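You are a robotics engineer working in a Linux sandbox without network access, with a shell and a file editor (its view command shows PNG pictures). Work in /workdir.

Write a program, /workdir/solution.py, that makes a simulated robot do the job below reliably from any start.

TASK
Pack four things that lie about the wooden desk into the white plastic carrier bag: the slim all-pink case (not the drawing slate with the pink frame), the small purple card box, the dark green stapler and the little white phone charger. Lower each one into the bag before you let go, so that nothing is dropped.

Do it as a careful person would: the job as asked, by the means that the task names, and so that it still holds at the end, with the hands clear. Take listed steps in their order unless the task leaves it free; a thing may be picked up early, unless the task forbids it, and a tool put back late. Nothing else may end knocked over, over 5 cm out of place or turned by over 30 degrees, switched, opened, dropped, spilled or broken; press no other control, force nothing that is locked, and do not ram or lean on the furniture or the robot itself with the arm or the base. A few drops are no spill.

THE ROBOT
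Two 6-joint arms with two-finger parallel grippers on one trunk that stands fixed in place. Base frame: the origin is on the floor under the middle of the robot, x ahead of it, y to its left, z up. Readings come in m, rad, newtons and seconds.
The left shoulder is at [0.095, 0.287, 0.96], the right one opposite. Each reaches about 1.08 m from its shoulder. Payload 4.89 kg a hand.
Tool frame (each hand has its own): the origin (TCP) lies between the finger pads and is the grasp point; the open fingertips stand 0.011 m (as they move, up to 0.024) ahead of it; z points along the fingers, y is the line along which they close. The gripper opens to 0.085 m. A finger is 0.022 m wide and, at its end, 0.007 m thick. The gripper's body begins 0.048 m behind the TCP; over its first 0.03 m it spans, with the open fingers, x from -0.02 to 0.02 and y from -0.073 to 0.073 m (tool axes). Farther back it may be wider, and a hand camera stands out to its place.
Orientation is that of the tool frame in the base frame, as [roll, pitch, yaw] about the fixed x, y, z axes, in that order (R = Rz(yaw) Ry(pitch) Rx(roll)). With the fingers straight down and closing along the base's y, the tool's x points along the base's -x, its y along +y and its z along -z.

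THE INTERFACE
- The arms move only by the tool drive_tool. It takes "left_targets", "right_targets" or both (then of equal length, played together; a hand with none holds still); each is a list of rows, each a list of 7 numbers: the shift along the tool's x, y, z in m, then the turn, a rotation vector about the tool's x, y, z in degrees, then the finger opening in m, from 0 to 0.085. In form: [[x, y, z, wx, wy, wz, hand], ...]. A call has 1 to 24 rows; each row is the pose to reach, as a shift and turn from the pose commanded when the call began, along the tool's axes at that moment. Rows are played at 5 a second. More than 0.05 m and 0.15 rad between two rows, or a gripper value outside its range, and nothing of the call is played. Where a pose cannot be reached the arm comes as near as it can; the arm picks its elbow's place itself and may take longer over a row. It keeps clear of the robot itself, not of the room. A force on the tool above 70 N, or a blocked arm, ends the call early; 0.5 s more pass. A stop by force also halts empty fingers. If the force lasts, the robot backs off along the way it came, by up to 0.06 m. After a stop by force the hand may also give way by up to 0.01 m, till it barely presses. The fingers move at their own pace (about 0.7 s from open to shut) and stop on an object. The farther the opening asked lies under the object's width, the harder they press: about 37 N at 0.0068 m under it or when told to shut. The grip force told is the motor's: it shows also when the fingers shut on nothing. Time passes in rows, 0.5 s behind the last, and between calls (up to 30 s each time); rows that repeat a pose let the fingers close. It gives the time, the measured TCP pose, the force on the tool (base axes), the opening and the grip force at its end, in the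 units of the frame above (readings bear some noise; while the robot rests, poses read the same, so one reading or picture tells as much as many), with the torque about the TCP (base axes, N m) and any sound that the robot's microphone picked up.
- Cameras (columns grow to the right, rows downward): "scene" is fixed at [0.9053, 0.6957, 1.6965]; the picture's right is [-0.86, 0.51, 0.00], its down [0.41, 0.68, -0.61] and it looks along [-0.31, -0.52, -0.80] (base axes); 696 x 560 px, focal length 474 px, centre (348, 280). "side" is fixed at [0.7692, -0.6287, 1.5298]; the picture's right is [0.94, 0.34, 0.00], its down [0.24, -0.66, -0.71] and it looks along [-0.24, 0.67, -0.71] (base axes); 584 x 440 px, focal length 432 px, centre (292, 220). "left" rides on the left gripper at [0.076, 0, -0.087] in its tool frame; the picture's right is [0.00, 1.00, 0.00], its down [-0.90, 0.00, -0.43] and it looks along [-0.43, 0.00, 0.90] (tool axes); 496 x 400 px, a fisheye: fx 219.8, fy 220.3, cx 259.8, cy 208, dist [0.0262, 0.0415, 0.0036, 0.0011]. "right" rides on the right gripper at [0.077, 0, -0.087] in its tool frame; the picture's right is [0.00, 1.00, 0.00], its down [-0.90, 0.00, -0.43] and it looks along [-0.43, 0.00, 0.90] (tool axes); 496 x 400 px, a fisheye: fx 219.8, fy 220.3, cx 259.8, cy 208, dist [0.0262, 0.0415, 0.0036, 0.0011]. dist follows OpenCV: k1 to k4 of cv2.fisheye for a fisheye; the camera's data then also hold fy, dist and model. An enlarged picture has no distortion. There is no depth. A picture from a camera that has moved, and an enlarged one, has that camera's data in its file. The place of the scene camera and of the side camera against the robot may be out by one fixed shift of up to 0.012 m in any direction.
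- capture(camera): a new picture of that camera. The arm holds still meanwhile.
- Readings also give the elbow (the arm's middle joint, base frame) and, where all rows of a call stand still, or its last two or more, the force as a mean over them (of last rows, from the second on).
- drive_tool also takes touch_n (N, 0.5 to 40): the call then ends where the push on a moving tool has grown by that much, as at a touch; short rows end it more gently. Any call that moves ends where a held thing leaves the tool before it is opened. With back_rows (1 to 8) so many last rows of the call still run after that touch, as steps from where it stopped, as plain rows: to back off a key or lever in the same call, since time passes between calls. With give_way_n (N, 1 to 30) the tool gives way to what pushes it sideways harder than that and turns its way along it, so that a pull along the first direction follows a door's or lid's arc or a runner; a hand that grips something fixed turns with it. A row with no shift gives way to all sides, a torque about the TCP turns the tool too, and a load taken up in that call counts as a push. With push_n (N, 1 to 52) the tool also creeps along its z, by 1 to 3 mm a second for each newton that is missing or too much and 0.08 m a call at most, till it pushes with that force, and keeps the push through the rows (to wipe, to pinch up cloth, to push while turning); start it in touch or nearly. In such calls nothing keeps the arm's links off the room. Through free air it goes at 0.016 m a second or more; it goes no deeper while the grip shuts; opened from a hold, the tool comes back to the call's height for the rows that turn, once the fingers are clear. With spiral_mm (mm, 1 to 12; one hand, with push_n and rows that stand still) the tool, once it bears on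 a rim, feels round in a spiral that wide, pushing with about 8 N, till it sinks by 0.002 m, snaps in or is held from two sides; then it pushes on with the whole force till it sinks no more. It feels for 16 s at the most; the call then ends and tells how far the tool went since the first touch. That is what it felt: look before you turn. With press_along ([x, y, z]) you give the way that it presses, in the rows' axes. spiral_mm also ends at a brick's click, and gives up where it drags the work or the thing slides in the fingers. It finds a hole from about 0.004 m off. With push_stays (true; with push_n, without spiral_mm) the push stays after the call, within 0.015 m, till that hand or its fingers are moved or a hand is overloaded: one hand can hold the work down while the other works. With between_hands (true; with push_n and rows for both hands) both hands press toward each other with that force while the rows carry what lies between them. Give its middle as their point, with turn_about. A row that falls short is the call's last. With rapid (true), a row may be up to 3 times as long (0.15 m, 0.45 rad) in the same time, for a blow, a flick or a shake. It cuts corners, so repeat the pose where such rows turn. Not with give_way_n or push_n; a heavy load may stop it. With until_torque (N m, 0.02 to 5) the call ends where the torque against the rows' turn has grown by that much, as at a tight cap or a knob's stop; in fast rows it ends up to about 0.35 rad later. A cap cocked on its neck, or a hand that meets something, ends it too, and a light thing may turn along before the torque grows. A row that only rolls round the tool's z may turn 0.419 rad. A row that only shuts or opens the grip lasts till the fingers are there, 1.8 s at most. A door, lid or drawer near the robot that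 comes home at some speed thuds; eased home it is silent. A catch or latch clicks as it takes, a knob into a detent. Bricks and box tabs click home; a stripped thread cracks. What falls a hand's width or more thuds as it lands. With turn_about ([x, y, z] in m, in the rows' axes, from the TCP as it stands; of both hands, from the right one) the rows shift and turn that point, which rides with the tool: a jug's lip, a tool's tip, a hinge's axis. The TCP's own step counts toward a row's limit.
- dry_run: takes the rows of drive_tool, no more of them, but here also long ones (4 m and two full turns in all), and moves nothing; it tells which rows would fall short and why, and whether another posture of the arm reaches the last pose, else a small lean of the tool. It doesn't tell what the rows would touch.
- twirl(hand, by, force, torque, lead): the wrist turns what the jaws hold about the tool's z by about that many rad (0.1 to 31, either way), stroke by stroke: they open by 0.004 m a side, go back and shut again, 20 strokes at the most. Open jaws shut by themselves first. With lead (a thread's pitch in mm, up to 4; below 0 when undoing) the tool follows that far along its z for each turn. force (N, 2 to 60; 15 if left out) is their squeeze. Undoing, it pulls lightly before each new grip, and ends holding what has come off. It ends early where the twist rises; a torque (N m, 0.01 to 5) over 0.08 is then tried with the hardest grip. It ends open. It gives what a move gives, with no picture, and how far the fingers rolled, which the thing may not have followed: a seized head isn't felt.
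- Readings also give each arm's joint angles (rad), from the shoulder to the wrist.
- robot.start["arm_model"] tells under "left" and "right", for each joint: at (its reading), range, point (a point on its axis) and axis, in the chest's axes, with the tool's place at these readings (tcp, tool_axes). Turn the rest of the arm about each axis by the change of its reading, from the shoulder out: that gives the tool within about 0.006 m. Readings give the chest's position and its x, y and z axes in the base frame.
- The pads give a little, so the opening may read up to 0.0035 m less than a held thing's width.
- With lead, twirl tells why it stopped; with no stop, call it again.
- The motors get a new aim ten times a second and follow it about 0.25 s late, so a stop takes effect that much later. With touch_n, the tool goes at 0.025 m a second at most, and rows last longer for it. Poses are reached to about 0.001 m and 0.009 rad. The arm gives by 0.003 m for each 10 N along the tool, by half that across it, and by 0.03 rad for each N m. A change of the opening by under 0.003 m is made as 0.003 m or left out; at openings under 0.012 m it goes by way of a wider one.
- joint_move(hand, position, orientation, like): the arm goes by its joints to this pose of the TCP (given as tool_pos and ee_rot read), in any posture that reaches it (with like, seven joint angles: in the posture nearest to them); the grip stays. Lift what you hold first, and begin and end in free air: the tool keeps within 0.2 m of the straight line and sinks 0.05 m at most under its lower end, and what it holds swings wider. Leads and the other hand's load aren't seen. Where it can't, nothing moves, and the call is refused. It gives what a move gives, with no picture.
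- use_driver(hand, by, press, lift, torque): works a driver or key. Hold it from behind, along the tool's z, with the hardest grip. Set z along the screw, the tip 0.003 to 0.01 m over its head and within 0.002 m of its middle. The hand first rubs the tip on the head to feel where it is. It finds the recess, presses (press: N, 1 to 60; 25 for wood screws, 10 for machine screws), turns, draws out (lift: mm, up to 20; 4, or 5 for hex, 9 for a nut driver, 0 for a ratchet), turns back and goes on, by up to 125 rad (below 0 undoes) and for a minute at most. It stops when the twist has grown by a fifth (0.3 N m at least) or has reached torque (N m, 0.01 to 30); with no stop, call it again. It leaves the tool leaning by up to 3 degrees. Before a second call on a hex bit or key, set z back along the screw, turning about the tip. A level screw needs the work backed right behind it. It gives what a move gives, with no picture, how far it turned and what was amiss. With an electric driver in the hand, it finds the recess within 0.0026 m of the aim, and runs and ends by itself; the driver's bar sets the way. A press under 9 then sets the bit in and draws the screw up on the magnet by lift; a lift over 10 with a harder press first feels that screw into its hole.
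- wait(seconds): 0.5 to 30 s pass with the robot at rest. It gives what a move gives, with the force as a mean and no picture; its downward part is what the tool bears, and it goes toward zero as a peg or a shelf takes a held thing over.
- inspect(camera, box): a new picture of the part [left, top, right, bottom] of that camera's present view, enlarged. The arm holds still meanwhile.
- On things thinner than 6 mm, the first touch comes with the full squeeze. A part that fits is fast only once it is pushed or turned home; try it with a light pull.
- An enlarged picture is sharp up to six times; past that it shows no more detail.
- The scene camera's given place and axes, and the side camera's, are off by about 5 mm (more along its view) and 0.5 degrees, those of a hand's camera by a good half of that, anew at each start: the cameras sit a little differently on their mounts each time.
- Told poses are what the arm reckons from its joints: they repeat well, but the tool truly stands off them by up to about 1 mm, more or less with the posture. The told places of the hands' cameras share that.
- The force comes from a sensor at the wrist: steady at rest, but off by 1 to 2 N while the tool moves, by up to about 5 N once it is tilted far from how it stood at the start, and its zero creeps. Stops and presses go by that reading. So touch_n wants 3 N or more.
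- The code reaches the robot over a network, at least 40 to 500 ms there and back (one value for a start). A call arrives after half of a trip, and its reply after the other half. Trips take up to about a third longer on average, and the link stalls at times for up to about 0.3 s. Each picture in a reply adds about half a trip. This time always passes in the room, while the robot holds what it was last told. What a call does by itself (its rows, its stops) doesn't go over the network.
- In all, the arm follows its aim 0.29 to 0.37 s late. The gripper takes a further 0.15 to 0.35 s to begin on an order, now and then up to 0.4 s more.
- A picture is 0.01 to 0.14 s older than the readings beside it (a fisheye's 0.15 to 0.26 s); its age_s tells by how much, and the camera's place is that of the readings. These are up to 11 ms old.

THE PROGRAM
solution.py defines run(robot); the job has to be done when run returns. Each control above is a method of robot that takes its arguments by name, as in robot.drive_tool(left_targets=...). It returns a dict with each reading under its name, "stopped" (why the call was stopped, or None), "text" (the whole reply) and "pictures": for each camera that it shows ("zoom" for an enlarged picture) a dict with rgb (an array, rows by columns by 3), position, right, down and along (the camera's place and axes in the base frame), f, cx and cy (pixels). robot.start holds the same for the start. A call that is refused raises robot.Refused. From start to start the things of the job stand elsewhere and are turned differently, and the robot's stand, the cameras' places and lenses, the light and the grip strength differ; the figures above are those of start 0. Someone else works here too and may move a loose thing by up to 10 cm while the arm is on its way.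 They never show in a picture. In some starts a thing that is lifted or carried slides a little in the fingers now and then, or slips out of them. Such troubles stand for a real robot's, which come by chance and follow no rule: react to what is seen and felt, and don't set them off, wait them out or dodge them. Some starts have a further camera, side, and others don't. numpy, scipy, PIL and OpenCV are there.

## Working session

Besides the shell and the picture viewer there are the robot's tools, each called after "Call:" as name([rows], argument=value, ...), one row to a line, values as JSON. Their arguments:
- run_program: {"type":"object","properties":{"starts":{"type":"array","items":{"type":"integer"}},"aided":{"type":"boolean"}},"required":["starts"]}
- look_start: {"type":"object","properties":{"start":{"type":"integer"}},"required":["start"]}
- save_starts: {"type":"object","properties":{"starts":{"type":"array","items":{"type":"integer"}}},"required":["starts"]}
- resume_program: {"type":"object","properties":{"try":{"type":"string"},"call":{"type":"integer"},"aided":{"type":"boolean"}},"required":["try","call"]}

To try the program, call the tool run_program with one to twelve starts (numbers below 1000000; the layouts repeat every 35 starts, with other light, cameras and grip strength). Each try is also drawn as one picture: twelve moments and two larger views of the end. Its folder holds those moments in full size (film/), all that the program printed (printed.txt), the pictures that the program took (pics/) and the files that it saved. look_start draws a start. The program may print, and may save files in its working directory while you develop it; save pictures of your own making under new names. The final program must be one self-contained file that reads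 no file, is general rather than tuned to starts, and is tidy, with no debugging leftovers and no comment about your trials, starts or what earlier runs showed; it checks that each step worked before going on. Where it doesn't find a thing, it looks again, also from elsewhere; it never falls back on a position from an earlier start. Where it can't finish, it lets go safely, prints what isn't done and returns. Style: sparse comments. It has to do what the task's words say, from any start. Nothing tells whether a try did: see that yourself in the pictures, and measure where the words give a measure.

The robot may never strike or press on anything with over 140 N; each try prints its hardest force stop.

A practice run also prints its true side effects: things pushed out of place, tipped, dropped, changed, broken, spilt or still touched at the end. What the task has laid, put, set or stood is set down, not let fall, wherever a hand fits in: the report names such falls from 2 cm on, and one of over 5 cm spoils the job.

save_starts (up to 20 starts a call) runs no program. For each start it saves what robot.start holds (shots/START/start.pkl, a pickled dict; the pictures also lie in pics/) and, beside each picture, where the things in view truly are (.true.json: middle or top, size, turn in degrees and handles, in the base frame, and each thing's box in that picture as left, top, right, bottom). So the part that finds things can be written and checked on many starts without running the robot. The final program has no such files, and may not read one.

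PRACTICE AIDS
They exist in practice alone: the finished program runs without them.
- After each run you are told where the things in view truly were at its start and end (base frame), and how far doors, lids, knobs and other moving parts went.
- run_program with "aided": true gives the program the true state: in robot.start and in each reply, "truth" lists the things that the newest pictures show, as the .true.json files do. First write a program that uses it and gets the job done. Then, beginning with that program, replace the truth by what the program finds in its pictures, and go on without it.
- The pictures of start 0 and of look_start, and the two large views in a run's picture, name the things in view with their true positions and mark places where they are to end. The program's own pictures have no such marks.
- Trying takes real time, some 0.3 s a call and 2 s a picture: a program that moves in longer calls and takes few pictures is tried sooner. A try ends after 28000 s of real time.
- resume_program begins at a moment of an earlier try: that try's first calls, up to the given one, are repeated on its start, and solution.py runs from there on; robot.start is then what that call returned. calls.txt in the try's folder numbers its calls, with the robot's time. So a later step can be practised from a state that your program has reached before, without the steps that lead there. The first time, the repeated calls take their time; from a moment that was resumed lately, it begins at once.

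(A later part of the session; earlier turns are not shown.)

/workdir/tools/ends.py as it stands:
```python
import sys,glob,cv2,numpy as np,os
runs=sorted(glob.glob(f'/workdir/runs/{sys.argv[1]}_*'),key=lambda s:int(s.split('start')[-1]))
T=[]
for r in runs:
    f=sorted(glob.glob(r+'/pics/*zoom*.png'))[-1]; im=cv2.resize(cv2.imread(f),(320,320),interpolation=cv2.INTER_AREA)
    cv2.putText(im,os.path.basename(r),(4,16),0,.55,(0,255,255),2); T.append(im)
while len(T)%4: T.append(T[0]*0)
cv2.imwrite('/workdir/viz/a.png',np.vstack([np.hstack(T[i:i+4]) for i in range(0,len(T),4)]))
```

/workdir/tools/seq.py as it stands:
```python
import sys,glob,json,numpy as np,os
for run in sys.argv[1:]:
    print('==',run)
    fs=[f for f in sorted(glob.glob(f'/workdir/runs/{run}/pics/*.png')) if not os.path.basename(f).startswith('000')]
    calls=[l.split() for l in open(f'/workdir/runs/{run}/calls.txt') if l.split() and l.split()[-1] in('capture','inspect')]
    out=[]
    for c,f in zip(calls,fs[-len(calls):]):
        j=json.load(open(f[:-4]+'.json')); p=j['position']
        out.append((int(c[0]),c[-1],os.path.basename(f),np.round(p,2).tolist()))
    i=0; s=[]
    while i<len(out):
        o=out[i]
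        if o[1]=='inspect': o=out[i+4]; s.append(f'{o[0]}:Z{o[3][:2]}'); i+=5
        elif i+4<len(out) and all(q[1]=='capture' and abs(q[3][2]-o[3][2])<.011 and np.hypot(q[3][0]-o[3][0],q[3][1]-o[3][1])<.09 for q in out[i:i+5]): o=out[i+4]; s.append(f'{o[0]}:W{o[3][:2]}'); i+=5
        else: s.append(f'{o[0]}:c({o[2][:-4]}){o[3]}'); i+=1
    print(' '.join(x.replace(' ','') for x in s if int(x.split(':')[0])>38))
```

Call:
run_program(starts=[490022,490000,490001,490002,490003,490004,490005,490006,490007,490008,490009,490010], aided=false)

```text
start 490022: the program ran to its end; ended at 396 s after 227 calls; force stops 0; side effects: none; picture: runs/020_start490022/film.png
truly, at the start (base frame, m): toy harmonica case middle [0.578, -0.18, 0.738], turned -90.0 degrees; white carrier bag middle [0.646, 0.032, 0.778]; card box middle [0.63, 0.581, 0.76], turned -155.0 degrees; stapler middle [0.63, 0.37, 0.762], turned -90.0 degrees; phone charger middle [0.672, -0.281, 0.736], turned 66.0 degrees
truly, at the end (base frame, m): toy harmonica case middle [0.61, 0.0, 0.74], turned -11.0 degrees; white carrier bag middle [0.647, 0.041, 0.773]; card box middle [0.632, 0.079, 0.74], turned 163.0 degrees; stapler middle [0.629, 0.079, 0.762], turned 35.0 degrees; phone charger middle [0.58, 0.011, 0.761], turned 63.0 degrees; laptop lid middle [0.711, 0.45, 0.747], turned to -0.0 degrees (shut 0.0, open 125.0); computer mouse middle [0.735, 0.365, 0.769], turned 70.0 degrees; laptop middle [0.715, 0.45, 0.733], turned -87.0 degrees; eraser middle [0.81, -0.255, 0.805], turned -75.0 degrees; upper mini drawer middle [0.844, -0.265, 0.812], slid to 0.0 (shut 0.0, open 0.105); drawing slate middle [0.665, -0.195, 0.733], turned -82.0 degrees; eraser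 middle [0.81, -0.275, 0.742], turned -75.0 degrees; mini drawer chest middle [0.85, -0.265, 0.792], turned -90.0 degrees; grey writing pad middle [0.65, -0.141, 0.726], turned -90.0 degrees; lower mini drawer middle [0.844, -0.265, 0.749], slid to 0.0 (shut 0.0, open 0.105); hair claw middle [0.72, -0.705, 0.777], turned -140.0 degrees
truly, parts that move: green stapler arm turns from 0 (shut) to 6 (open) degrees: -0 at the start, -0 to -0 on the way, -0 at the end; laptop lid turns from 0 (shut) to 125 (open) degrees: -0 at the start, -0 to -0 on the way, -0 at the end; upper mini drawer slides from 0 (shut) to 105 (open) mm: 0 at the start, 0 to 0 on the way, 0 at the end; lower mini drawer slides from 0 (shut) to 105 (open) mm: 0 at the start, 0 to 0 on the way, 0 at the end; torch button slides from 0 (shut) to 2 (open) mm: -0 at the start, -0 to -0 on the way, -0 at the end; top desk drawer slides from 0 (shut) to 292 (open) mm: 0 at the start, 0 to 0 on the way, 0 at the end
All four things are in the bag.

start 490000: the program ran to its end; ended at 408 s after 201 calls; force stops 0; side effects: none; picture: runs/020_start490000/film.png
truly, at the start (base frame, m): toy harmonica case middle [0.578, -0.18, 0.738], turned -90.0 degrees; white carrier bag middle [0.646, 0.032, 0.778]; card box middle [0.765, 0.543, 0.76], turned -18.0 degrees; stapler middle [0.626, 0.407, 0.762], turned 106.0 degrees; phone charger middle [0.723, -0.269, 0.736], turned -85.0 degrees; green stapler arm middle [0.625, 0.41, 0.783], turned to -0.0 degrees (shut 0.0, open 6.0)
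truly, at the end (base frame, m): toy harmonica case middle [0.61, -0.004, 0.74], turned -1.0 degrees; white carrier bag middle [0.643, 0.029, 0.776]; card box middle [0.631, 0.076, 0.74], turned -17.0 degrees; stapler middle [0.614, 0.066, 0.762], turned -162.0 degrees; phone charger middle [0.595, 0.001, 0.761], turned -115.0 degrees; laptop lid middle [0.711, 0.45, 0.747], turned to -0.0 degrees (shut 0.0, open 125.0); computer mouse middle [0.735, 0.365, 0.769], turned 70.0 degrees; laptop middle [0.715, 0.45, 0.733], turned -87.0 degrees; eraser middle [0.81, -0.255, 0.805], turned -75.0 degrees; upper mini drawer middle [0.844, -0.265, 0.812], slid to 0.0 (shut 0.0, open 0.105); drawing slate middle [0.665, -0.195, 0.733], turned -82.0 degrees; mini drawer chest middle [0.85, -0.265, 0.792], turned -90.0 degrees; eraser middle [0.81, -0.275, 0.742], turned -75.0 degrees; grey writing pad middle [0.65, -0.141, 0.726], turned -90.0 degrees; lower mini drawer middle [0.844, -0.265, 0.749], slid to 0.0 (shut 0.0, open 0.105); hair claw middle [0.72, -0.705, 0.777], turned -140.0 degrees
truly, parts that move: green stapler arm turns from 0 (shut) to 6 (open) degrees: -0 at the start, -0 to -0 on the way, -0 at the end; laptop lid turns from 0 (shut) to 125 (open) degrees: -0 at the start, -0 to -0 on the way, -0 at the end; upper mini drawer slides from 0 (shut) to 105 (open) mm: 0 at the start, 0 to 0 on the way, 0 at the end; lower mini drawer slides from 0 (shut) to 105 (open) mm: 0 at the start, 0 to 0 on the way, 0 at the end; torch button slides from 0 (shut) to 2 (open) mm: -0 at the start, -0 to -0 on the way, -0 at the end; top desk drawer slides from 0 (shut) to 292 (open) mm: 0 at the start, 0 to 0 on the way, 0 at the end
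All four things are in the bag.

start 490001: the program ran to its end; ended at 381 s after 200 calls; force stops 0; side effects: none; picture: runs/020_start490001/film.png
truly, at the start (base frame, m): toy harmonica case middle [0.678, -0.18, 0.738], turned -90.0 degrees; white carrier bag middle [0.746, 0.032, 0.778]; card box middle [0.844, 0.485, 0.76], turned 5.0 degrees; stapler middle [0.73, 0.37, 0.762], turned -90.0 degrees; phone charger middle [0.766, -0.281, 0.736], turned 98.0 degrees; green stapler arm middle [0.73, 0.367, 0.783], turned to -0.0 degrees (shut 0.0, open 6.0)
truly, at the end (base frame, m): toy harmonica case middle [0.71, 0.003, 0.74], turned 1.0 degrees; white carrier bag middle [0.743, 0.03, 0.776]; card box middle [0.726, 0.073, 0.74], turned -15.0 degrees; stapler middle [0.718, 0.056, 0.762], turned -37.0 degrees; phone charger middle [0.676, 0.011, 0.761], turned 60.0 degrees; laptop lid middle [0.811, 0.45, 0.747], turned to -0.0 degrees (shut 0.0, open 125.0); computer mouse middle [0.835, 0.365, 0.769], turned 70.0 degrees; laptop middle [0.815, 0.45, 0.733], turned -87.0 degrees; drawing slate middle [0.765, -0.195, 0.733], turned -82.0 degrees; grey writing pad middle [0.75, -0.141, 0.726], turned -90.0 degrees; upper mini drawer middle [0.944, -0.265, 0.812], slid to 0.0 (shut 0.0, open 0.105)
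truly, parts that move: green stapler arm turns from 0 (shut) to 6 (open) degrees: -0 at the start, -0 to -0 on the way, -0 at the end; laptop lid turns from 0 (shut) to 125 (open) degrees: -0 at the start, -0 to -0 on the way, -0 at the end; upper mini drawer slides from 0 (shut) to 105 (open) mm: 0 at the start, 0 to 0 on the way, 0 at the end; lower mini drawer slides from 0 (shut) to 105 (open) mm: 0 at the start, 0 to 0 on the way, 0 at the end; torch button slides from 0 (shut) to 2 (open) mm: -0 at the start, -0 to -0 on the way, -0 at the end; top desk drawer slides from 0 (shut) to 292 (open) mm: 0 at the start, 0 to 0 on the way, 0 at the end
All four things are in the bag.

start 490002: the program ran to its end; ended at 364 s after 201 calls; force stops 0; side effects: none; picture: runs/020_start490002/film.png
truly, at the start (base frame, m): toy harmonica case middle [0.678, -0.18, 0.738], turned -90.0 degrees; white carrier bag middle [0.746, 0.032, 0.778]; card box middle [0.829, 0.55, 0.76], turned 39.0 degrees; stapler middle [0.73, 0.37, 0.762], turned -90.0 degrees; phone charger middle [0.823, -0.269, 0.736], turned -85.0 degrees
truly, at the end (base frame, m): toy harmonica case middle [0.713, -0.001, 0.74], turned 1.0 degrees; white carrier bag middle [0.744, 0.032, 0.775]; card box middle [0.732, 0.078, 0.74], turned -16.0 degrees; stapler middle [0.72, 0.072, 0.762], turned 23.0 degrees; phone charger middle [0.693, 0.001, 0.761], turned -112.0 degrees; laptop lid middle [0.811, 0.45, 0.747], turned to -0.0 degrees (shut 0.0, open 125.0); computer mouse middle [0.835, 0.365, 0.769], turned 70.0 degrees; laptop middle [0.815, 0.45, 0.733], turned -87.0 degrees; drawing slate middle [0.765, -0.195, 0.733], turned -82.0 degrees; eraser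 middle [0.91, -0.255, 0.805], turned -75.0 degrees; grey writing pad middle [0.75, -0.141, 0.726], turned -90.0 degrees; upper mini drawer middle [0.944, -0.265, 0.812], slid to 0.0 (shut 0.0, open 0.105)
truly, parts that move: green stapler arm turns from 0 (shut) to 6 (open) degrees: -0 at the start, -0 to -0 on the way, -0 at the end; laptop lid turns from 0 (shut) to 125 (open) degrees: -0 at the start, -0 to -0 on the way, -0 at the end; upper mini drawer slides from 0 (shut) to 105 (open) mm: 0 at the start, 0 to 0 on the way, 0 at the end; lower mini drawer slides from 0 (shut) to 105 (open) mm: 0 at the start, 0 to 0 on the way, 0 at the end; torch button slides from 0 (shut) to 2 (open) mm: -0 at the start, -0 to -0 on the way, -0 at the end; top desk drawer slides from 0 (shut) to 292 (open) mm: 0 at the start, 0 to 0 on the way, 0 at the end
All four things are in the bag.

start 490003: the program ran to its end; ended at 364 s after 200 calls; force stops 0; side effects: none; picture: runs/020_start490003/film.png
truly, at the start (base frame, m): toy harmonica case middle [0.578, -0.13, 0.738], turned -90.0 degrees; white carrier bag middle [0.646, 0.082, 0.778]; card box middle [0.759, 0.537, 0.76], turned 20.0 degrees; stapler middle [0.63, 0.42, 0.762], turned -90.0 degrees; phone charger middle [0.723, -0.219, 0.736], turned -85.0 degrees; green stapler arm middle [0.63, 0.417, 0.783], turned to -0.0 degrees (shut 0.0, open 6.0)
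truly, at the end (base frame, m): toy harmonica case middle [0.605, 0.059, 0.74], turned -1.0 degrees; white carrier bag middle [0.644, 0.082, 0.775]; card box middle [0.628, 0.122, 0.74], turned -17.0 degrees; stapler middle [0.62, 0.107, 0.762], turned -37.0 degrees; phone charger middle [0.61, 0.053, 0.761], turned -108.0 degrees; laptop lid middle [0.711, 0.5, 0.747], turned to -0.0 degrees (shut 0.0, open 125.0); computer mouse middle [0.735, 0.415, 0.769], turned 70.0 degrees; laptop middle [0.715, 0.5, 0.733], turned -87.0 degrees; upper mini drawer middle [0.844, -0.215, 0.812], slid to 0.0 (shut 0.0, open 0.105); drawing slate middle [0.665, -0.145, 0.733], turned -82.0 degrees; mini drawer chest middle [0.85, -0.215, 0.792], turned -90.0 degrees; eraser middle [0.81, -0.225, 0.742], turned -75.0 degrees; grey writing pad middle [0.65, -0.091, 0.726], turned -90.0 degrees; lower mini drawer middle [0.844, -0.215, 0.749], slid to 0.0 (shut 0.0, open 0.105); hair claw middle [0.72, -0.655, 0.777], turned -140.0 degrees; enamel mug middle [0.806, -0.097, 0.765], turned -150.0 degrees
truly, parts that move: green stapler arm turns from 0 (shut) to 6 (open) degrees: -0 at the start, -0 to -0 on the way, -0 at the end; laptop lid turns from 0 (shut) to 125 (open) degrees: -0 at the start, -0 to -0 on the way, -0 at the end; upper mini drawer slides from 0 (shut) to 105 (open) mm: 0 at the start, 0 to 0 on the way, 0 at the end; lower mini drawer slides from 0 (shut) to 105 (open) mm: 0 at the start, 0 to 0 on the way, 0 at the end; torch button slides from 0 (shut) to 2 (open) mm: -0 at the start, -0 to -0 on the way, -0 at the end; top desk drawer slides from 0 (shut) to 292 (open) mm: 0 at the start, 0 to 0 on the way, 0 at the end
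All four things are in the bag.

start 490004: the program ran to its end; ended at 331 s after 199 calls; force stops 0; side effects: none; picture: runs/020_start490004/film.png
truly, at the start (base frame, m): toy harmonica case middle [0.628, -0.13, 0.738], turned -90.0 degrees; white carrier bag middle [0.696, 0.082, 0.778]; card box middle [0.713, 0.578, 0.76], turned -132.0 degrees; stapler middle [0.68, 0.42, 0.762], turned -90.0 degrees; phone charger middle [0.643, -0.225, 0.736], turned -101.0 degrees
truly, at the end (base frame, m): toy harmonica case middle [0.662, 0.05, 0.74], turned 3.0 degrees; white carrier bag middle [0.693, 0.082, 0.776]; card box middle [0.682, 0.129, 0.74], turned 163.0 degrees; stapler middle [0.673, 0.109, 0.762], turned -3.0 degrees; phone charger middle [0.639, 0.051, 0.761], turned -129.0 degrees; laptop lid middle [0.761, 0.5, 0.747], turned to -0.0 degrees (shut 0.0, open 125.0); computer mouse middle [0.785, 0.415, 0.769], turned 70.0 degrees; laptop middle [0.765, 0.5, 0.733], turned -87.0 degrees; drawing slate middle [0.715, -0.145, 0.733], turned -82.0 degrees; eraser middle [0.86, -0.205, 0.805], turned -75.0 degrees; upper mini drawer middle [0.894, -0.215, 0.812], slid to 0.0 (shut 0.0, open 0.105); grey writing pad middle [0.7, -0.091, 0.726], turned -90.0 degrees; eraser middle [0.86, -0.225, 0.742], turned -75.0 degrees; mini drawer chest middle [0.9, -0.215, 0.792], turned -90.0 degrees; hair claw middle [0.77, -0.655, 0.777], turned -140.0 degrees; lower mini drawer middle [0.894, -0.215, 0.749], slid to 0.0 (shut 0.0, open 0.105)
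truly, parts that move: green stapler arm turns from 0 (shut) to 6 (open) degrees: -0 at the start, -0 to -0 on the way, -0 at the end; laptop lid turns from 0 (shut) to 125 (open) degrees: -0 at the start, -0 to -0 on the way, -0 at the end; upper mini drawer slides from 0 (shut) to 105 (open) mm: 0 at the start, 0 to 0 on the way, 0 at the end; lower mini drawer slides from 0 (shut) to 105 (open) mm: 0 at the start, 0 to 0 on the way, 0 at the end; torch button slides from 0 (shut) to 2 (open) mm: -0 at the start, -0 to -0 on the way, -0 at the end; top desk drawer slides from 0 (shut) to 292 (open) mm: 0 at the start, 0 to 0 on the way, 0 at the end
All four things are in the bag.

start 490005: the program ran to its end; ended at 390 s after 201 calls; force stops 0; side effects: none; picture: runs/020_start490005/film.png
truly, at the start (base frame, m): toy harmonica case middle [0.628, -0.18, 0.738], turned -90.0 degrees; white carrier bag middle [0.696, 0.032, 0.778]; card box middle [0.742, 0.485, 0.76], turned 162.0 degrees; stapler middle [0.68, 0.37, 0.762], turned -90.0 degrees; phone charger middle [0.773, -0.269, 0.736], turned -85.0 degrees; grey writing pad middle [0.7, -0.141, 0.726], turned -90.0 degrees
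truly, at the end (base frame, m): toy harmonica case middle [0.661, -0.001, 0.74], turned -2.0 degrees; white carrier bag middle [0.694, 0.033, 0.776]; card box middle [0.682, 0.071, 0.74], turned 163.0 degrees; stapler middle [0.665, 0.065, 0.762], turned 16.0 degrees; phone charger middle [0.65, -0.001, 0.761], turned -107.0 degrees; laptop lid middle [0.761, 0.45, 0.747], turned to -0.0 degrees (shut 0.0, open 125.0); computer mouse middle [0.785, 0.365, 0.769], turned 70.0 degrees; laptop middle [0.765, 0.45, 0.733], turned -87.0 degrees; drawing slate middle [0.715, -0.195, 0.733], turned -82.0 degrees; eraser middle [0.86, -0.255, 0.805], turned -75.0 degrees; upper mini drawer middle [0.894, -0.265, 0.812], slid to 0.0 (shut 0.0, open 0.105); grey writing pad middle [0.7, -0.141, 0.726], turned -90.0 degrees; eraser middle [0.86, -0.275, 0.742], turned -75.0 degrees; mini drawer chest middle [0.9, -0.265, 0.792], turned -90.0 degrees; lower mini drawer middle [0.894, -0.265, 0.749], slid to 0.0 (shut 0.0, open 0.105); school book middle [0.74, 0.485, 0.628], turned 2.0 degrees
truly, parts that move: green stapler arm turns from 0 (shut) to 6 (open) degrees: -0 at the start, -0 to -0 on the way, -0 at the end; laptop lid turns from 0 (shut) to 125 (open) degrees: -0 at the start, -0 to -0 on the way, -0 at the end; upper mini drawer slides from 0 (shut) to 105 (open) mm: 0 at the start, 0 to 0 on the way, 0 at the end; lower mini drawer slides from 0 (shut) to 105 (open) mm: 0 at the start, 0 to 0 on the way, 0 at the end; torch button slides from 0 (shut) to 2 (open) mm: -0 at the start, -0 to -0 on the way, -0 at the end; keyboard tray slides from 0 (shut) to 240 (open) mm: 0 at the start, 0 to 0 on the way, 0 at the end; top desk drawer slides from 0 (shut) to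 292 (open) mm: 0 at the start, 0 to 0 on the way, 0 at the end
All four things are in the bag.

start 490006: the program ran to its end; ended at 330 s after 200 calls; force stops 0; side effects: none; picture: runs/020_start490006/film.png
truly, at the start (base frame, m): toy harmonica case middle [0.628, -0.18, 0.738], turned -90.0 degrees; white carrier bag middle [0.696, 0.032, 0.778]; card box middle [0.716, 0.578, 0.76], turned 142.0 degrees; stapler middle [0.832, 0.51, 0.762], turned -101.0 degrees; phone charger middle [0.645, -0.278, 0.736], turned 95.0 degrees
truly, at the end (base frame, m): toy harmonica case middle [0.663, 0.003, 0.74], turned -1.0 degrees; white carrier bag middle [0.695, 0.032, 0.777]; card box middle [0.682, 0.075, 0.74], turned 162.0 degrees; stapler middle [0.67, 0.065, 0.762], turned -160.0 degrees; phone charger middle [0.638, 0.003, 0.761], turned 82.0 degrees; laptop lid middle [0.761, 0.45, 0.747], turned to -0.0 degrees (shut 0.0, open 125.0); computer mouse middle [0.785, 0.365, 0.769], turned 70.0 degrees; laptop middle [0.765, 0.45, 0.733], turned -87.0 degrees; drawing slate middle [0.715, -0.195, 0.733], turned -82.0 degrees; eraser middle [0.86, -0.255, 0.805], turned -75.0 degrees; upper mini drawer middle [0.894, -0.265, 0.812], slid to 0.0 (shut 0.0, open 0.105); grey writing pad middle [0.7, -0.141, 0.726], turned -90.0 degrees; eraser middle [0.86, -0.275, 0.742], turned -75.0 degrees; mini drawer chest middle [0.9, -0.265, 0.792], turned -90.0 degrees; lower mini drawer middle [0.894, -0.265, 0.749], slid to 0.0 (shut 0.0, open 0.105); hair claw middle [0.77, -0.705, 0.777], turned -140.0 degrees
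truly, parts that move: laptop lid turns from 0 (shut) to 125 (open) degrees: -0 at the start, -0 to -0 on the way, -0 at the end; green stapler arm turns from 0 (shut) to 6 (open) degrees: -0 at the start, -0 to -0 on the way, -0 at the end; upper mini drawer slides from 0 (shut) to 105 (open) mm: 0 at the start, 0 to 0 on the way, 0 at the end; lower mini drawer slides from 0 (shut) to 105 (open) mm: 0 at the start, 0 to 0 on the way, 0 at the end; torch button slides from 0 (shut) to 2 (open) mm: -0 at the start, -0 to -0 on the way, -0 at the end; top desk drawer slides from 0 (shut) to 292 (open) mm: 0 at the start, 0 to 0 on the way, 0 at the end
All four things are in the bag.

start 490007: the program ran to its end; ended at 318 s after 201 calls; force stops 0; side effects: none; picture: runs/020_start490007/film.png
truly, at the start (base frame, m): toy harmonica case middle [0.628, -0.18, 0.738], turned -90.0 degrees; white carrier bag middle [0.696, 0.032, 0.778]; card box middle [0.705, 0.578, 0.76], turned 35.0 degrees; stapler middle [0.68, 0.37, 0.762], turned -90.0 degrees; phone charger middle [0.72, -0.282, 0.736], turned -90.0 degrees
truly, at the end (base frame, m): toy harmonica case middle [0.661, -0.004, 0.74], turned -2.0 degrees; white carrier bag middle [0.695, 0.031, 0.776]; card box middle [0.679, 0.077, 0.74], turned -19.0 degrees; stapler middle [0.672, 0.059, 0.762], turned -34.0 degrees; phone charger middle [0.639, -0.004, 0.761], turned -116.0 degrees; laptop lid middle [0.761, 0.45, 0.747], turned to -0.0 degrees (shut 0.0, open 125.0); computer mouse middle [0.785, 0.365, 0.769], turned 70.0 degrees; laptop middle [0.765, 0.45, 0.733], turned -87.0 degrees; drawing slate middle [0.715, -0.195, 0.733], turned -82.0 degrees; eraser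 middle [0.86, -0.255, 0.805], turned -75.0 degrees; upper mini drawer middle [0.894, -0.265, 0.812], slid to 0.0 (shut 0.0, open 0.105); grey writing pad middle [0.7, -0.141, 0.726], turned -90.0 degrees; eraser middle [0.86, -0.275, 0.742], turned -75.0 degrees; mini drawer chest middle [0.9, -0.265, 0.792], turned -90.0 degrees; hair claw middle [0.77, -0.705, 0.777], turned -140.0 degrees; lower mini drawer middle [0.894, -0.265, 0.749], slid to 0.0 (shut 0.0, open 0.105)
truly, parts that move: green stapler arm turns from 0 (shut) to 6 (open) degrees: -0 at the start, -0 to -0 on the way, -0 at the end; laptop lid turns from 0 (shut) to 125 (open) degrees: -0 at the start, -0 to -0 on the way, -0 at the end; upper mini drawer slides from 0 (shut) to 105 (open) mm: 0 at the start, 0 to 0 on the way, 0 at the end; lower mini drawer slides from 0 (shut) to 105 (open) mm: 0 at the start, 0 to 0 on the way, 0 at the end; torch button slides from 0 (shut) to 2 (open) mm: -0 at the start, -0 to -0 on the way, -0 at the end; keyboard tray slides from 0 (shut) to 240 (open) mm: 0 at the start, 0 to 0 on the way, 0 at the end; top desk drawer slides from 0 (shut) to 292 (open) mm: 0 at the start, 0 to 0 on the way, 0 at the end
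All four things are in the bag.

start 490008: the program ran to its end; ended at 331 s after 200 calls; force stops 0; side effects: none; picture: runs/020_start490008/film.png
truly, at the start (base frame, m): toy harmonica case middle [0.628, -0.18, 0.738], turned -90.0 degrees; white carrier bag middle [0.696, 0.032, 0.778]; card box middle [0.7, 0.547, 0.76], turned -54.0 degrees; stapler middle [0.68, 0.37, 0.762], turned -90.0 degrees; phone charger middle [0.773, -0.269, 0.736], turned -85.0 degrees; green stapler arm middle [0.68, 0.367, 0.783], turned to -0.0 degrees (shut 0.0, open 6.0); grey writing pad middle [0.7, -0.141, 0.726], turned -90.0 degrees; drawing slate middle [0.715, -0.195, 0.733], turned -82.0 degrees
truly, at the end (base frame, m): toy harmonica case middle [0.662, -0.005, 0.74], turned -5.0 degrees; white carrier bag middle [0.693, 0.031, 0.776]; card box middle [0.68, 0.072, 0.74], turned -18.0 degrees; stapler middle [0.667, 0.058, 0.762], turned -1.0 degrees; phone charger middle [0.65, 0.001, 0.761], turned -100.0 degrees; laptop lid middle [0.761, 0.45, 0.747], turned to -0.0 degrees (shut 0.0, open 125.0); computer mouse middle [0.785, 0.365, 0.769], turned 70.0 degrees; laptop middle [0.765, 0.45, 0.733], turned -87.0 degrees; drawing slate middle [0.715, -0.195, 0.733], turned -82.0 degrees; eraser middle [0.86, -0.255, 0.805], turned -75.0 degrees; upper mini drawer middle [0.894, -0.265, 0.812], slid to 0.0 (shut 0.0, open 0.105); grey writing pad middle [0.7, -0.141, 0.726], turned -90.0 degrees; eraser middle [0.86, -0.275, 0.742], turned -75.0 degrees; mini drawer chest middle [0.9, -0.265, 0.792], turned -90.0 degrees; lower mini drawer middle [0.894, -0.265, 0.749], slid to 0.0 (shut 0.0, open 0.105); hair claw middle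 [0.77, -0.705, 0.777], turned -140.0 degrees
truly, parts that move: green stapler arm turns from 0 (shut) to 6 (open) degrees: -0 at the start, -0 to -0 on the way, -0 at the end; laptop lid turns from 0 (shut) to 125 (open) degrees: -0 at the start, -0 to -0 on the way, -0 at the end; upper mini drawer slides from 0 (shut) to 105 (open) mm: 0 at the start, 0 to 0 on the way, 0 at the end; lower mini drawer slides from 0 (shut) to 105 (open) mm: 0 at the start, 0 to 0 on the way, 0 at the end; torch button slides from 0 (shut) to 2 (open) mm: -0 at the start, -0 to -0 on the way, -0 at the end; keyboard tray slides from 0 (shut) to 240 (open) mm: 0 at the start, 0 to 0 on the way, 0 at the end; top desk drawer slides from 0 (shut) to 292 (open) mm: 0 at the start, 0 to 0 on the way, 0 at the end
All four things are in the bag.

start 490009: the program ran to its end; ended at 328 s after 200 calls; force stops 0; side effects: none; picture: runs/020_start490009/film.png
truly, at the start (base frame, m): toy harmonica case middle [0.628, -0.18, 0.738], turned -90.0 degrees; white carrier bag middle [0.696, 0.032, 0.778]; card box middle [0.822, 0.508, 0.76], turned 180.0 degrees; stapler middle [0.74, 0.507, 0.762], turned -98.0 degrees; phone charger middle [0.773, -0.269, 0.736], turned -85.0 degrees
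truly, at the end (base frame, m): toy harmonica case middle [0.656, 0.001, 0.74], turned -9.0 degrees; white carrier bag middle [0.694, 0.032, 0.776]; card box middle [0.678, 0.07, 0.74], turned 155.0 degrees; stapler middle [0.667, 0.063, 0.762], turned -168.0 degrees; phone charger middle [0.651, -0.004, 0.761], turned -108.0 degrees; laptop lid middle [0.761, 0.45, 0.747], turned to -0.0 degrees (shut 0.0, open 125.0); computer mouse middle [0.785, 0.365, 0.769], turned 70.0 degrees; laptop middle [0.765, 0.45, 0.733], turned -87.0 degrees; drawing slate middle [0.715, -0.195, 0.733], turned -82.0 degrees; eraser middle [0.86, -0.255, 0.805], turned -75.0 degrees; upper mini drawer middle [0.894, -0.265, 0.812], slid to 0.0 (shut 0.0, open 0.105); grey writing pad middle [0.7, -0.141, 0.726], turned -90.0 degrees; eraser middle [0.86, -0.275, 0.742], turned -75.0 degrees; mini drawer chest middle [0.9, -0.265, 0.792], turned -90.0 degrees; hair claw middle [0.77, -0.705, 0.777], turned -140.0 degrees; lower mini drawer middle [0.894, -0.265, 0.749], slid to 0.0 (shut 0.0, open 0.105)
truly, parts that move: green stapler arm turns from 0 (shut) to 6 (open) degrees: -0 at the start, -0 to -0 on the way, -0 at the end; laptop lid turns from 0 (shut) to 125 (open) degrees: -0 at the start, -0 to -0 on the way, -0 at the end; upper mini drawer slides from 0 (shut) to 105 (open) mm: 0 at the start, 0 to 0 on the way, 0 at the end; lower mini drawer slides from 0 (shut) to 105 (open) mm: 0 at the start, 0 to 0 on the way, 0 at the end; torch button slides from 0 (shut) to 2 (open) mm: -0 at the start, -0 to -0 on the way, -0 at the end; top desk drawer slides from 0 (shut) to 292 (open) mm: 0 at the start, 0 to 0 on the way, 0 at the end
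All four things are in the bag.

start 490010: the program ran to its end; ended at 363 s after 199 calls; force stops 0; side effects: none; picture: runs/020_start490010/film.png
truly, at the start (base frame, m): toy harmonica case middle [0.578, -0.18, 0.738], turned -90.0 degrees; white carrier bag middle [0.646, 0.032, 0.778]; card box middle [0.705, 0.535, 0.76], turned 152.0 degrees; stapler middle [0.63, 0.37, 0.762], turned -90.0 degrees; phone charger middle [0.645, -0.281, 0.736], turned -71.0 degrees
truly, at the end (base frame, m): toy harmonica case middle [0.61, 0.004, 0.74], turned 0.0 degrees; white carrier bag middle [0.642, 0.035, 0.775]; card box middle [0.634, 0.075, 0.74], turned 162.0 degrees; stapler middle [0.625, 0.073, 0.762], turned 25.0 degrees; phone charger middle [0.592, 0.001, 0.761], turned -115.0 degrees; laptop lid middle [0.711, 0.45, 0.747], turned to -0.0 degrees (shut 0.0, open 125.0); computer mouse middle [0.735, 0.365, 0.769], turned 70.0 degrees; laptop middle [0.715, 0.45, 0.733], turned -87.0 degrees; eraser middle [0.81, -0.255, 0.805], turned -75.0 degrees; upper mini drawer middle [0.844, -0.265, 0.812], slid to 0.0 (shut 0.0, open 0.105); drawing slate middle [0.665, -0.195, 0.733], turned -82.0 degrees; mini drawer chest middle [0.85, -0.265, 0.792], turned -90.0 degrees; eraser middle [0.81, -0.275, 0.742], turned -75.0 degrees; grey writing pad middle [0.65, -0.141, 0.726], turned -90.0 degrees; lower mini drawer middle [0.844, -0.265, 0.749], slid to 0.0 (shut 0.0, open 0.105); hair claw middle [0.72, -0.705, 0.777], turned -140.0 degrees
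truly, parts that move: green stapler arm turns from 0 (shut) to 6 (open) degrees: -0 at the start, -0 to -0 on the way, -0 at the end; laptop lid turns from 0 (shut) to 125 (open) degrees: -0 at the start, -0 to -0 on the way, -0 at the end; upper mini drawer slides from 0 (shut) to 105 (open) mm: 0 at the start, 0 to 0 on the way, 0 at the end; lower mini drawer slides from 0 (shut) to 105 (open) mm: 0 at the start, 0 to 0 on the way, 0 at the end; torch button slides from 0 (shut) to 2 (open) mm: -0 at the start, -0 to -0 on the way, -0 at the end; top desk drawer slides from 0 (shut) to 292 (open) mm: 0 at the start, 0 to 0 on the way, 0 at the end
All four things are in the bag.
```

```bash
cd /workdir; python tools/ends.py 020; python tools/seq.py 020_start490022; md5sum solution.py runs/020_start490010/solution.py
```

```text
== 020_start490022
48:Z[0.61,0.03] 58:Z[0.63,0.58] 61:c(074_left)[0.56,0.55,0.94] 75:Z[0.63,0.58] 85:Z[0.69,0.53] 88:c(107_left)[0.62,0.5,0.94] 92:c(112_left)[0.62,0.5,0.86] 96:c(117_left)[0.52,-0.02,1.08] 112:Z[0.6,0.02] 123:Z[0.59,-0.18] 126:c(152_right)[0.58,-0.1,0.93] 130:c(157_right)[0.58,-0.1,0.85] 134:c(161_right)[0.53,0.08,1.1] 151:Z[0.6,0.02] 161:Z[0.68,-0.29] 164:c(195_right)[0.61,-0.25,0.92] 168:c(200_right)[0.61,-0.25,0.84] 172:c(204_right)[0.53,0.09,1.09] 188:Z[0.6,0.02] 199:Z[0.63,0.37] 202:c(238_left)[0.63,0.46,0.96] 206:c(242_left)[0.63,0.46,0.88] 210:c(247_left)[0.6,-0.06,1.1] 226:Z[0.6,0.03]
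c0861a1fa2f07b83e7a66f7d9eae3cf3  solution.py
c0861a1fa2f07b83e7a66f7d9eae3cf3  runs/020_start490010/solution.py
```

View /workdir/viz/a.png

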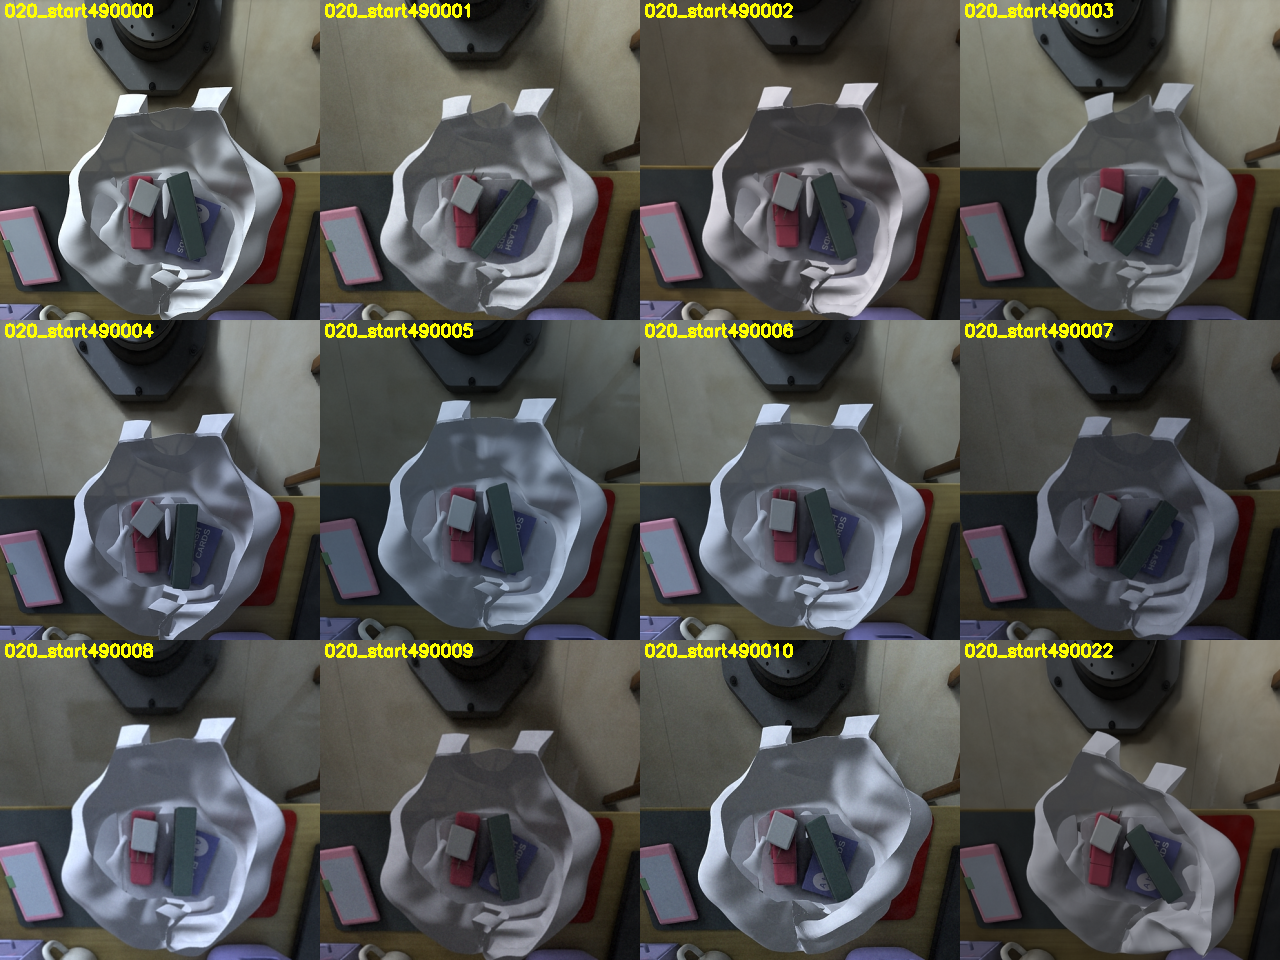

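```bash
cd /workdir; for r in runs/00[3-5]_start0; do echo "== $r: $(wc -l < $r/calls.txt) calls, $(wc -l < $r/solution.py) lines, truth refs $(grep -c truth $r/solution.py)"; tail -2 $r/printed.txt | cut -c1-160; done; head -12 runs/003_start0/solution.py; echo ----; grep -nE "open\(|pickle|truth|trial|start [0-9]|imwrite|TODO" solution.py; grep -n "#" solution.py | grep -v -- "-----"
```

```text
== runs/003_start0: 21 calls, 45 lines, truth refs 0
right -> [ 0.66 -0.22  0.9 ] at [0.661, -0.2197, 0.8995] [-3.141, 0.002, -3.141] F [-0.3, -0.4, 0.4] w 0.0851 t 16.9 []
left -> [0.72 0.46 1.  ] at [0.7205, 0.46, 1.0001] [-3.142, -0.002, 3.141] F [0.2, -0.5, 1.2] w 0.0851 t 20.3 []
== runs/004_start0: 95 calls, 65 lines, truth refs 2
{'name': 'phone charger', 'centre': [0.616, 0.0, 0.755], 'size': [0.034, 0.056, 0.022], 'yaw': -93.0, 'tilt': 36, 'foot_top_z': [0.729, 0.78]}
right -> [ 0.55 -0.33  1.05] at [0.5477, -0.3297, 1.0496] [3.136, -0.002, 3.138] F [-0.1, 0.0, -0.1] w 0.0848 t 162.6 []
== runs/005_start0: 47 calls, 48 lines, truth refs 0
right -> [ 0.6  -0.08  1.02] at [0.5993, -0.08, 1.02] [-3.14, 0.002, 1.569] F [-0.4, -0.2, 0.1] w 0.0305 t 58.9 []
right -> [ 0.6  -0.08  1.02] at [0.5997, -0.0801, 1.02] [3.14, 0.003, -1.569] F [-0.3, -0.4, -0.2] w 0.0305 t 65.3 []
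import numpy as np, cv2, pickle
from scipy.spatial.transform import Rotation as Rot
def down(yaw, tilt=0):
    return Rot.from_euler('z',yaw).as_matrix()@Rot.from_euler('y',tilt).as_matrix()@np.diag([-1.,1,-1])
class R:
    def __init__(s,robot):
        s.r=robot; s.last=robot.start
        s.p={h:np.array(robot.start[h+'_tool_pos']) for h in('left','right')}
        s.R={h:Rot.from_euler('xyz',robot.start[h+'_ee_rot']).as_matrix() for h in('left','right')}
        s.g={h:0.085 for h in('left','right')}
        s.log=[]
    def go(s,h,p,Rm=None,g=None,step=0.04,**kw):
----
150:        heights = self.trial_heights()
165:    def trial_heights(self):
20:    tone: tuple  # log of red/green, blue/green and brightness, against the bag's white
22:    lane: float  # where it best lies in the bag, to the left of the opening's middle
23:    rounding: float  # how far under its top the outline is seen
25:    bears: bool = True  # whether another thing may be laid on it
26:    pale: bool = False  # whether it looks like the bag
29:# In the order of packing: two side by side on the bag's floor, then one on each of them.
39:FLIP = np.diag([-1.0, 1.0, -1.0])  # the tool's axes with the fingers straight down
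43:TRUSTED = 0.45  # least score of a stereo match
44:SURE = 2.3  # most misfit of a thing that is taken
48:# Where a hand's camera looks down from to survey the desk.
160:        # An edge lends its height to the plain surface beside it; such pixels are not solid.
220:    foot: np.ndarray  # middle of its underside
222:    size: np.ndarray  # as it lies: length, width, height
315:    # A cut by height parts a thing from what has its colour above or under it.
325:            if kind.pale:  # handles and folds of film hang in the air or lie amid more white
483:    tips: np.ndarray  # the fingertips from the thing's foot, x along the hand's yaw
495:    laid: Thing  # as it touches down in the bag
540:    walls = np.vstack([bag.walls, bag.rim])  # the rim counts twice
548:        # A slanted thing lands on one edge, and then rights itself under the fingertips.
790:                if not found:  # from one side it is seen against another background
836:        # The floor is felt for. Another thing is not pressed, since it would slide on the film.
```

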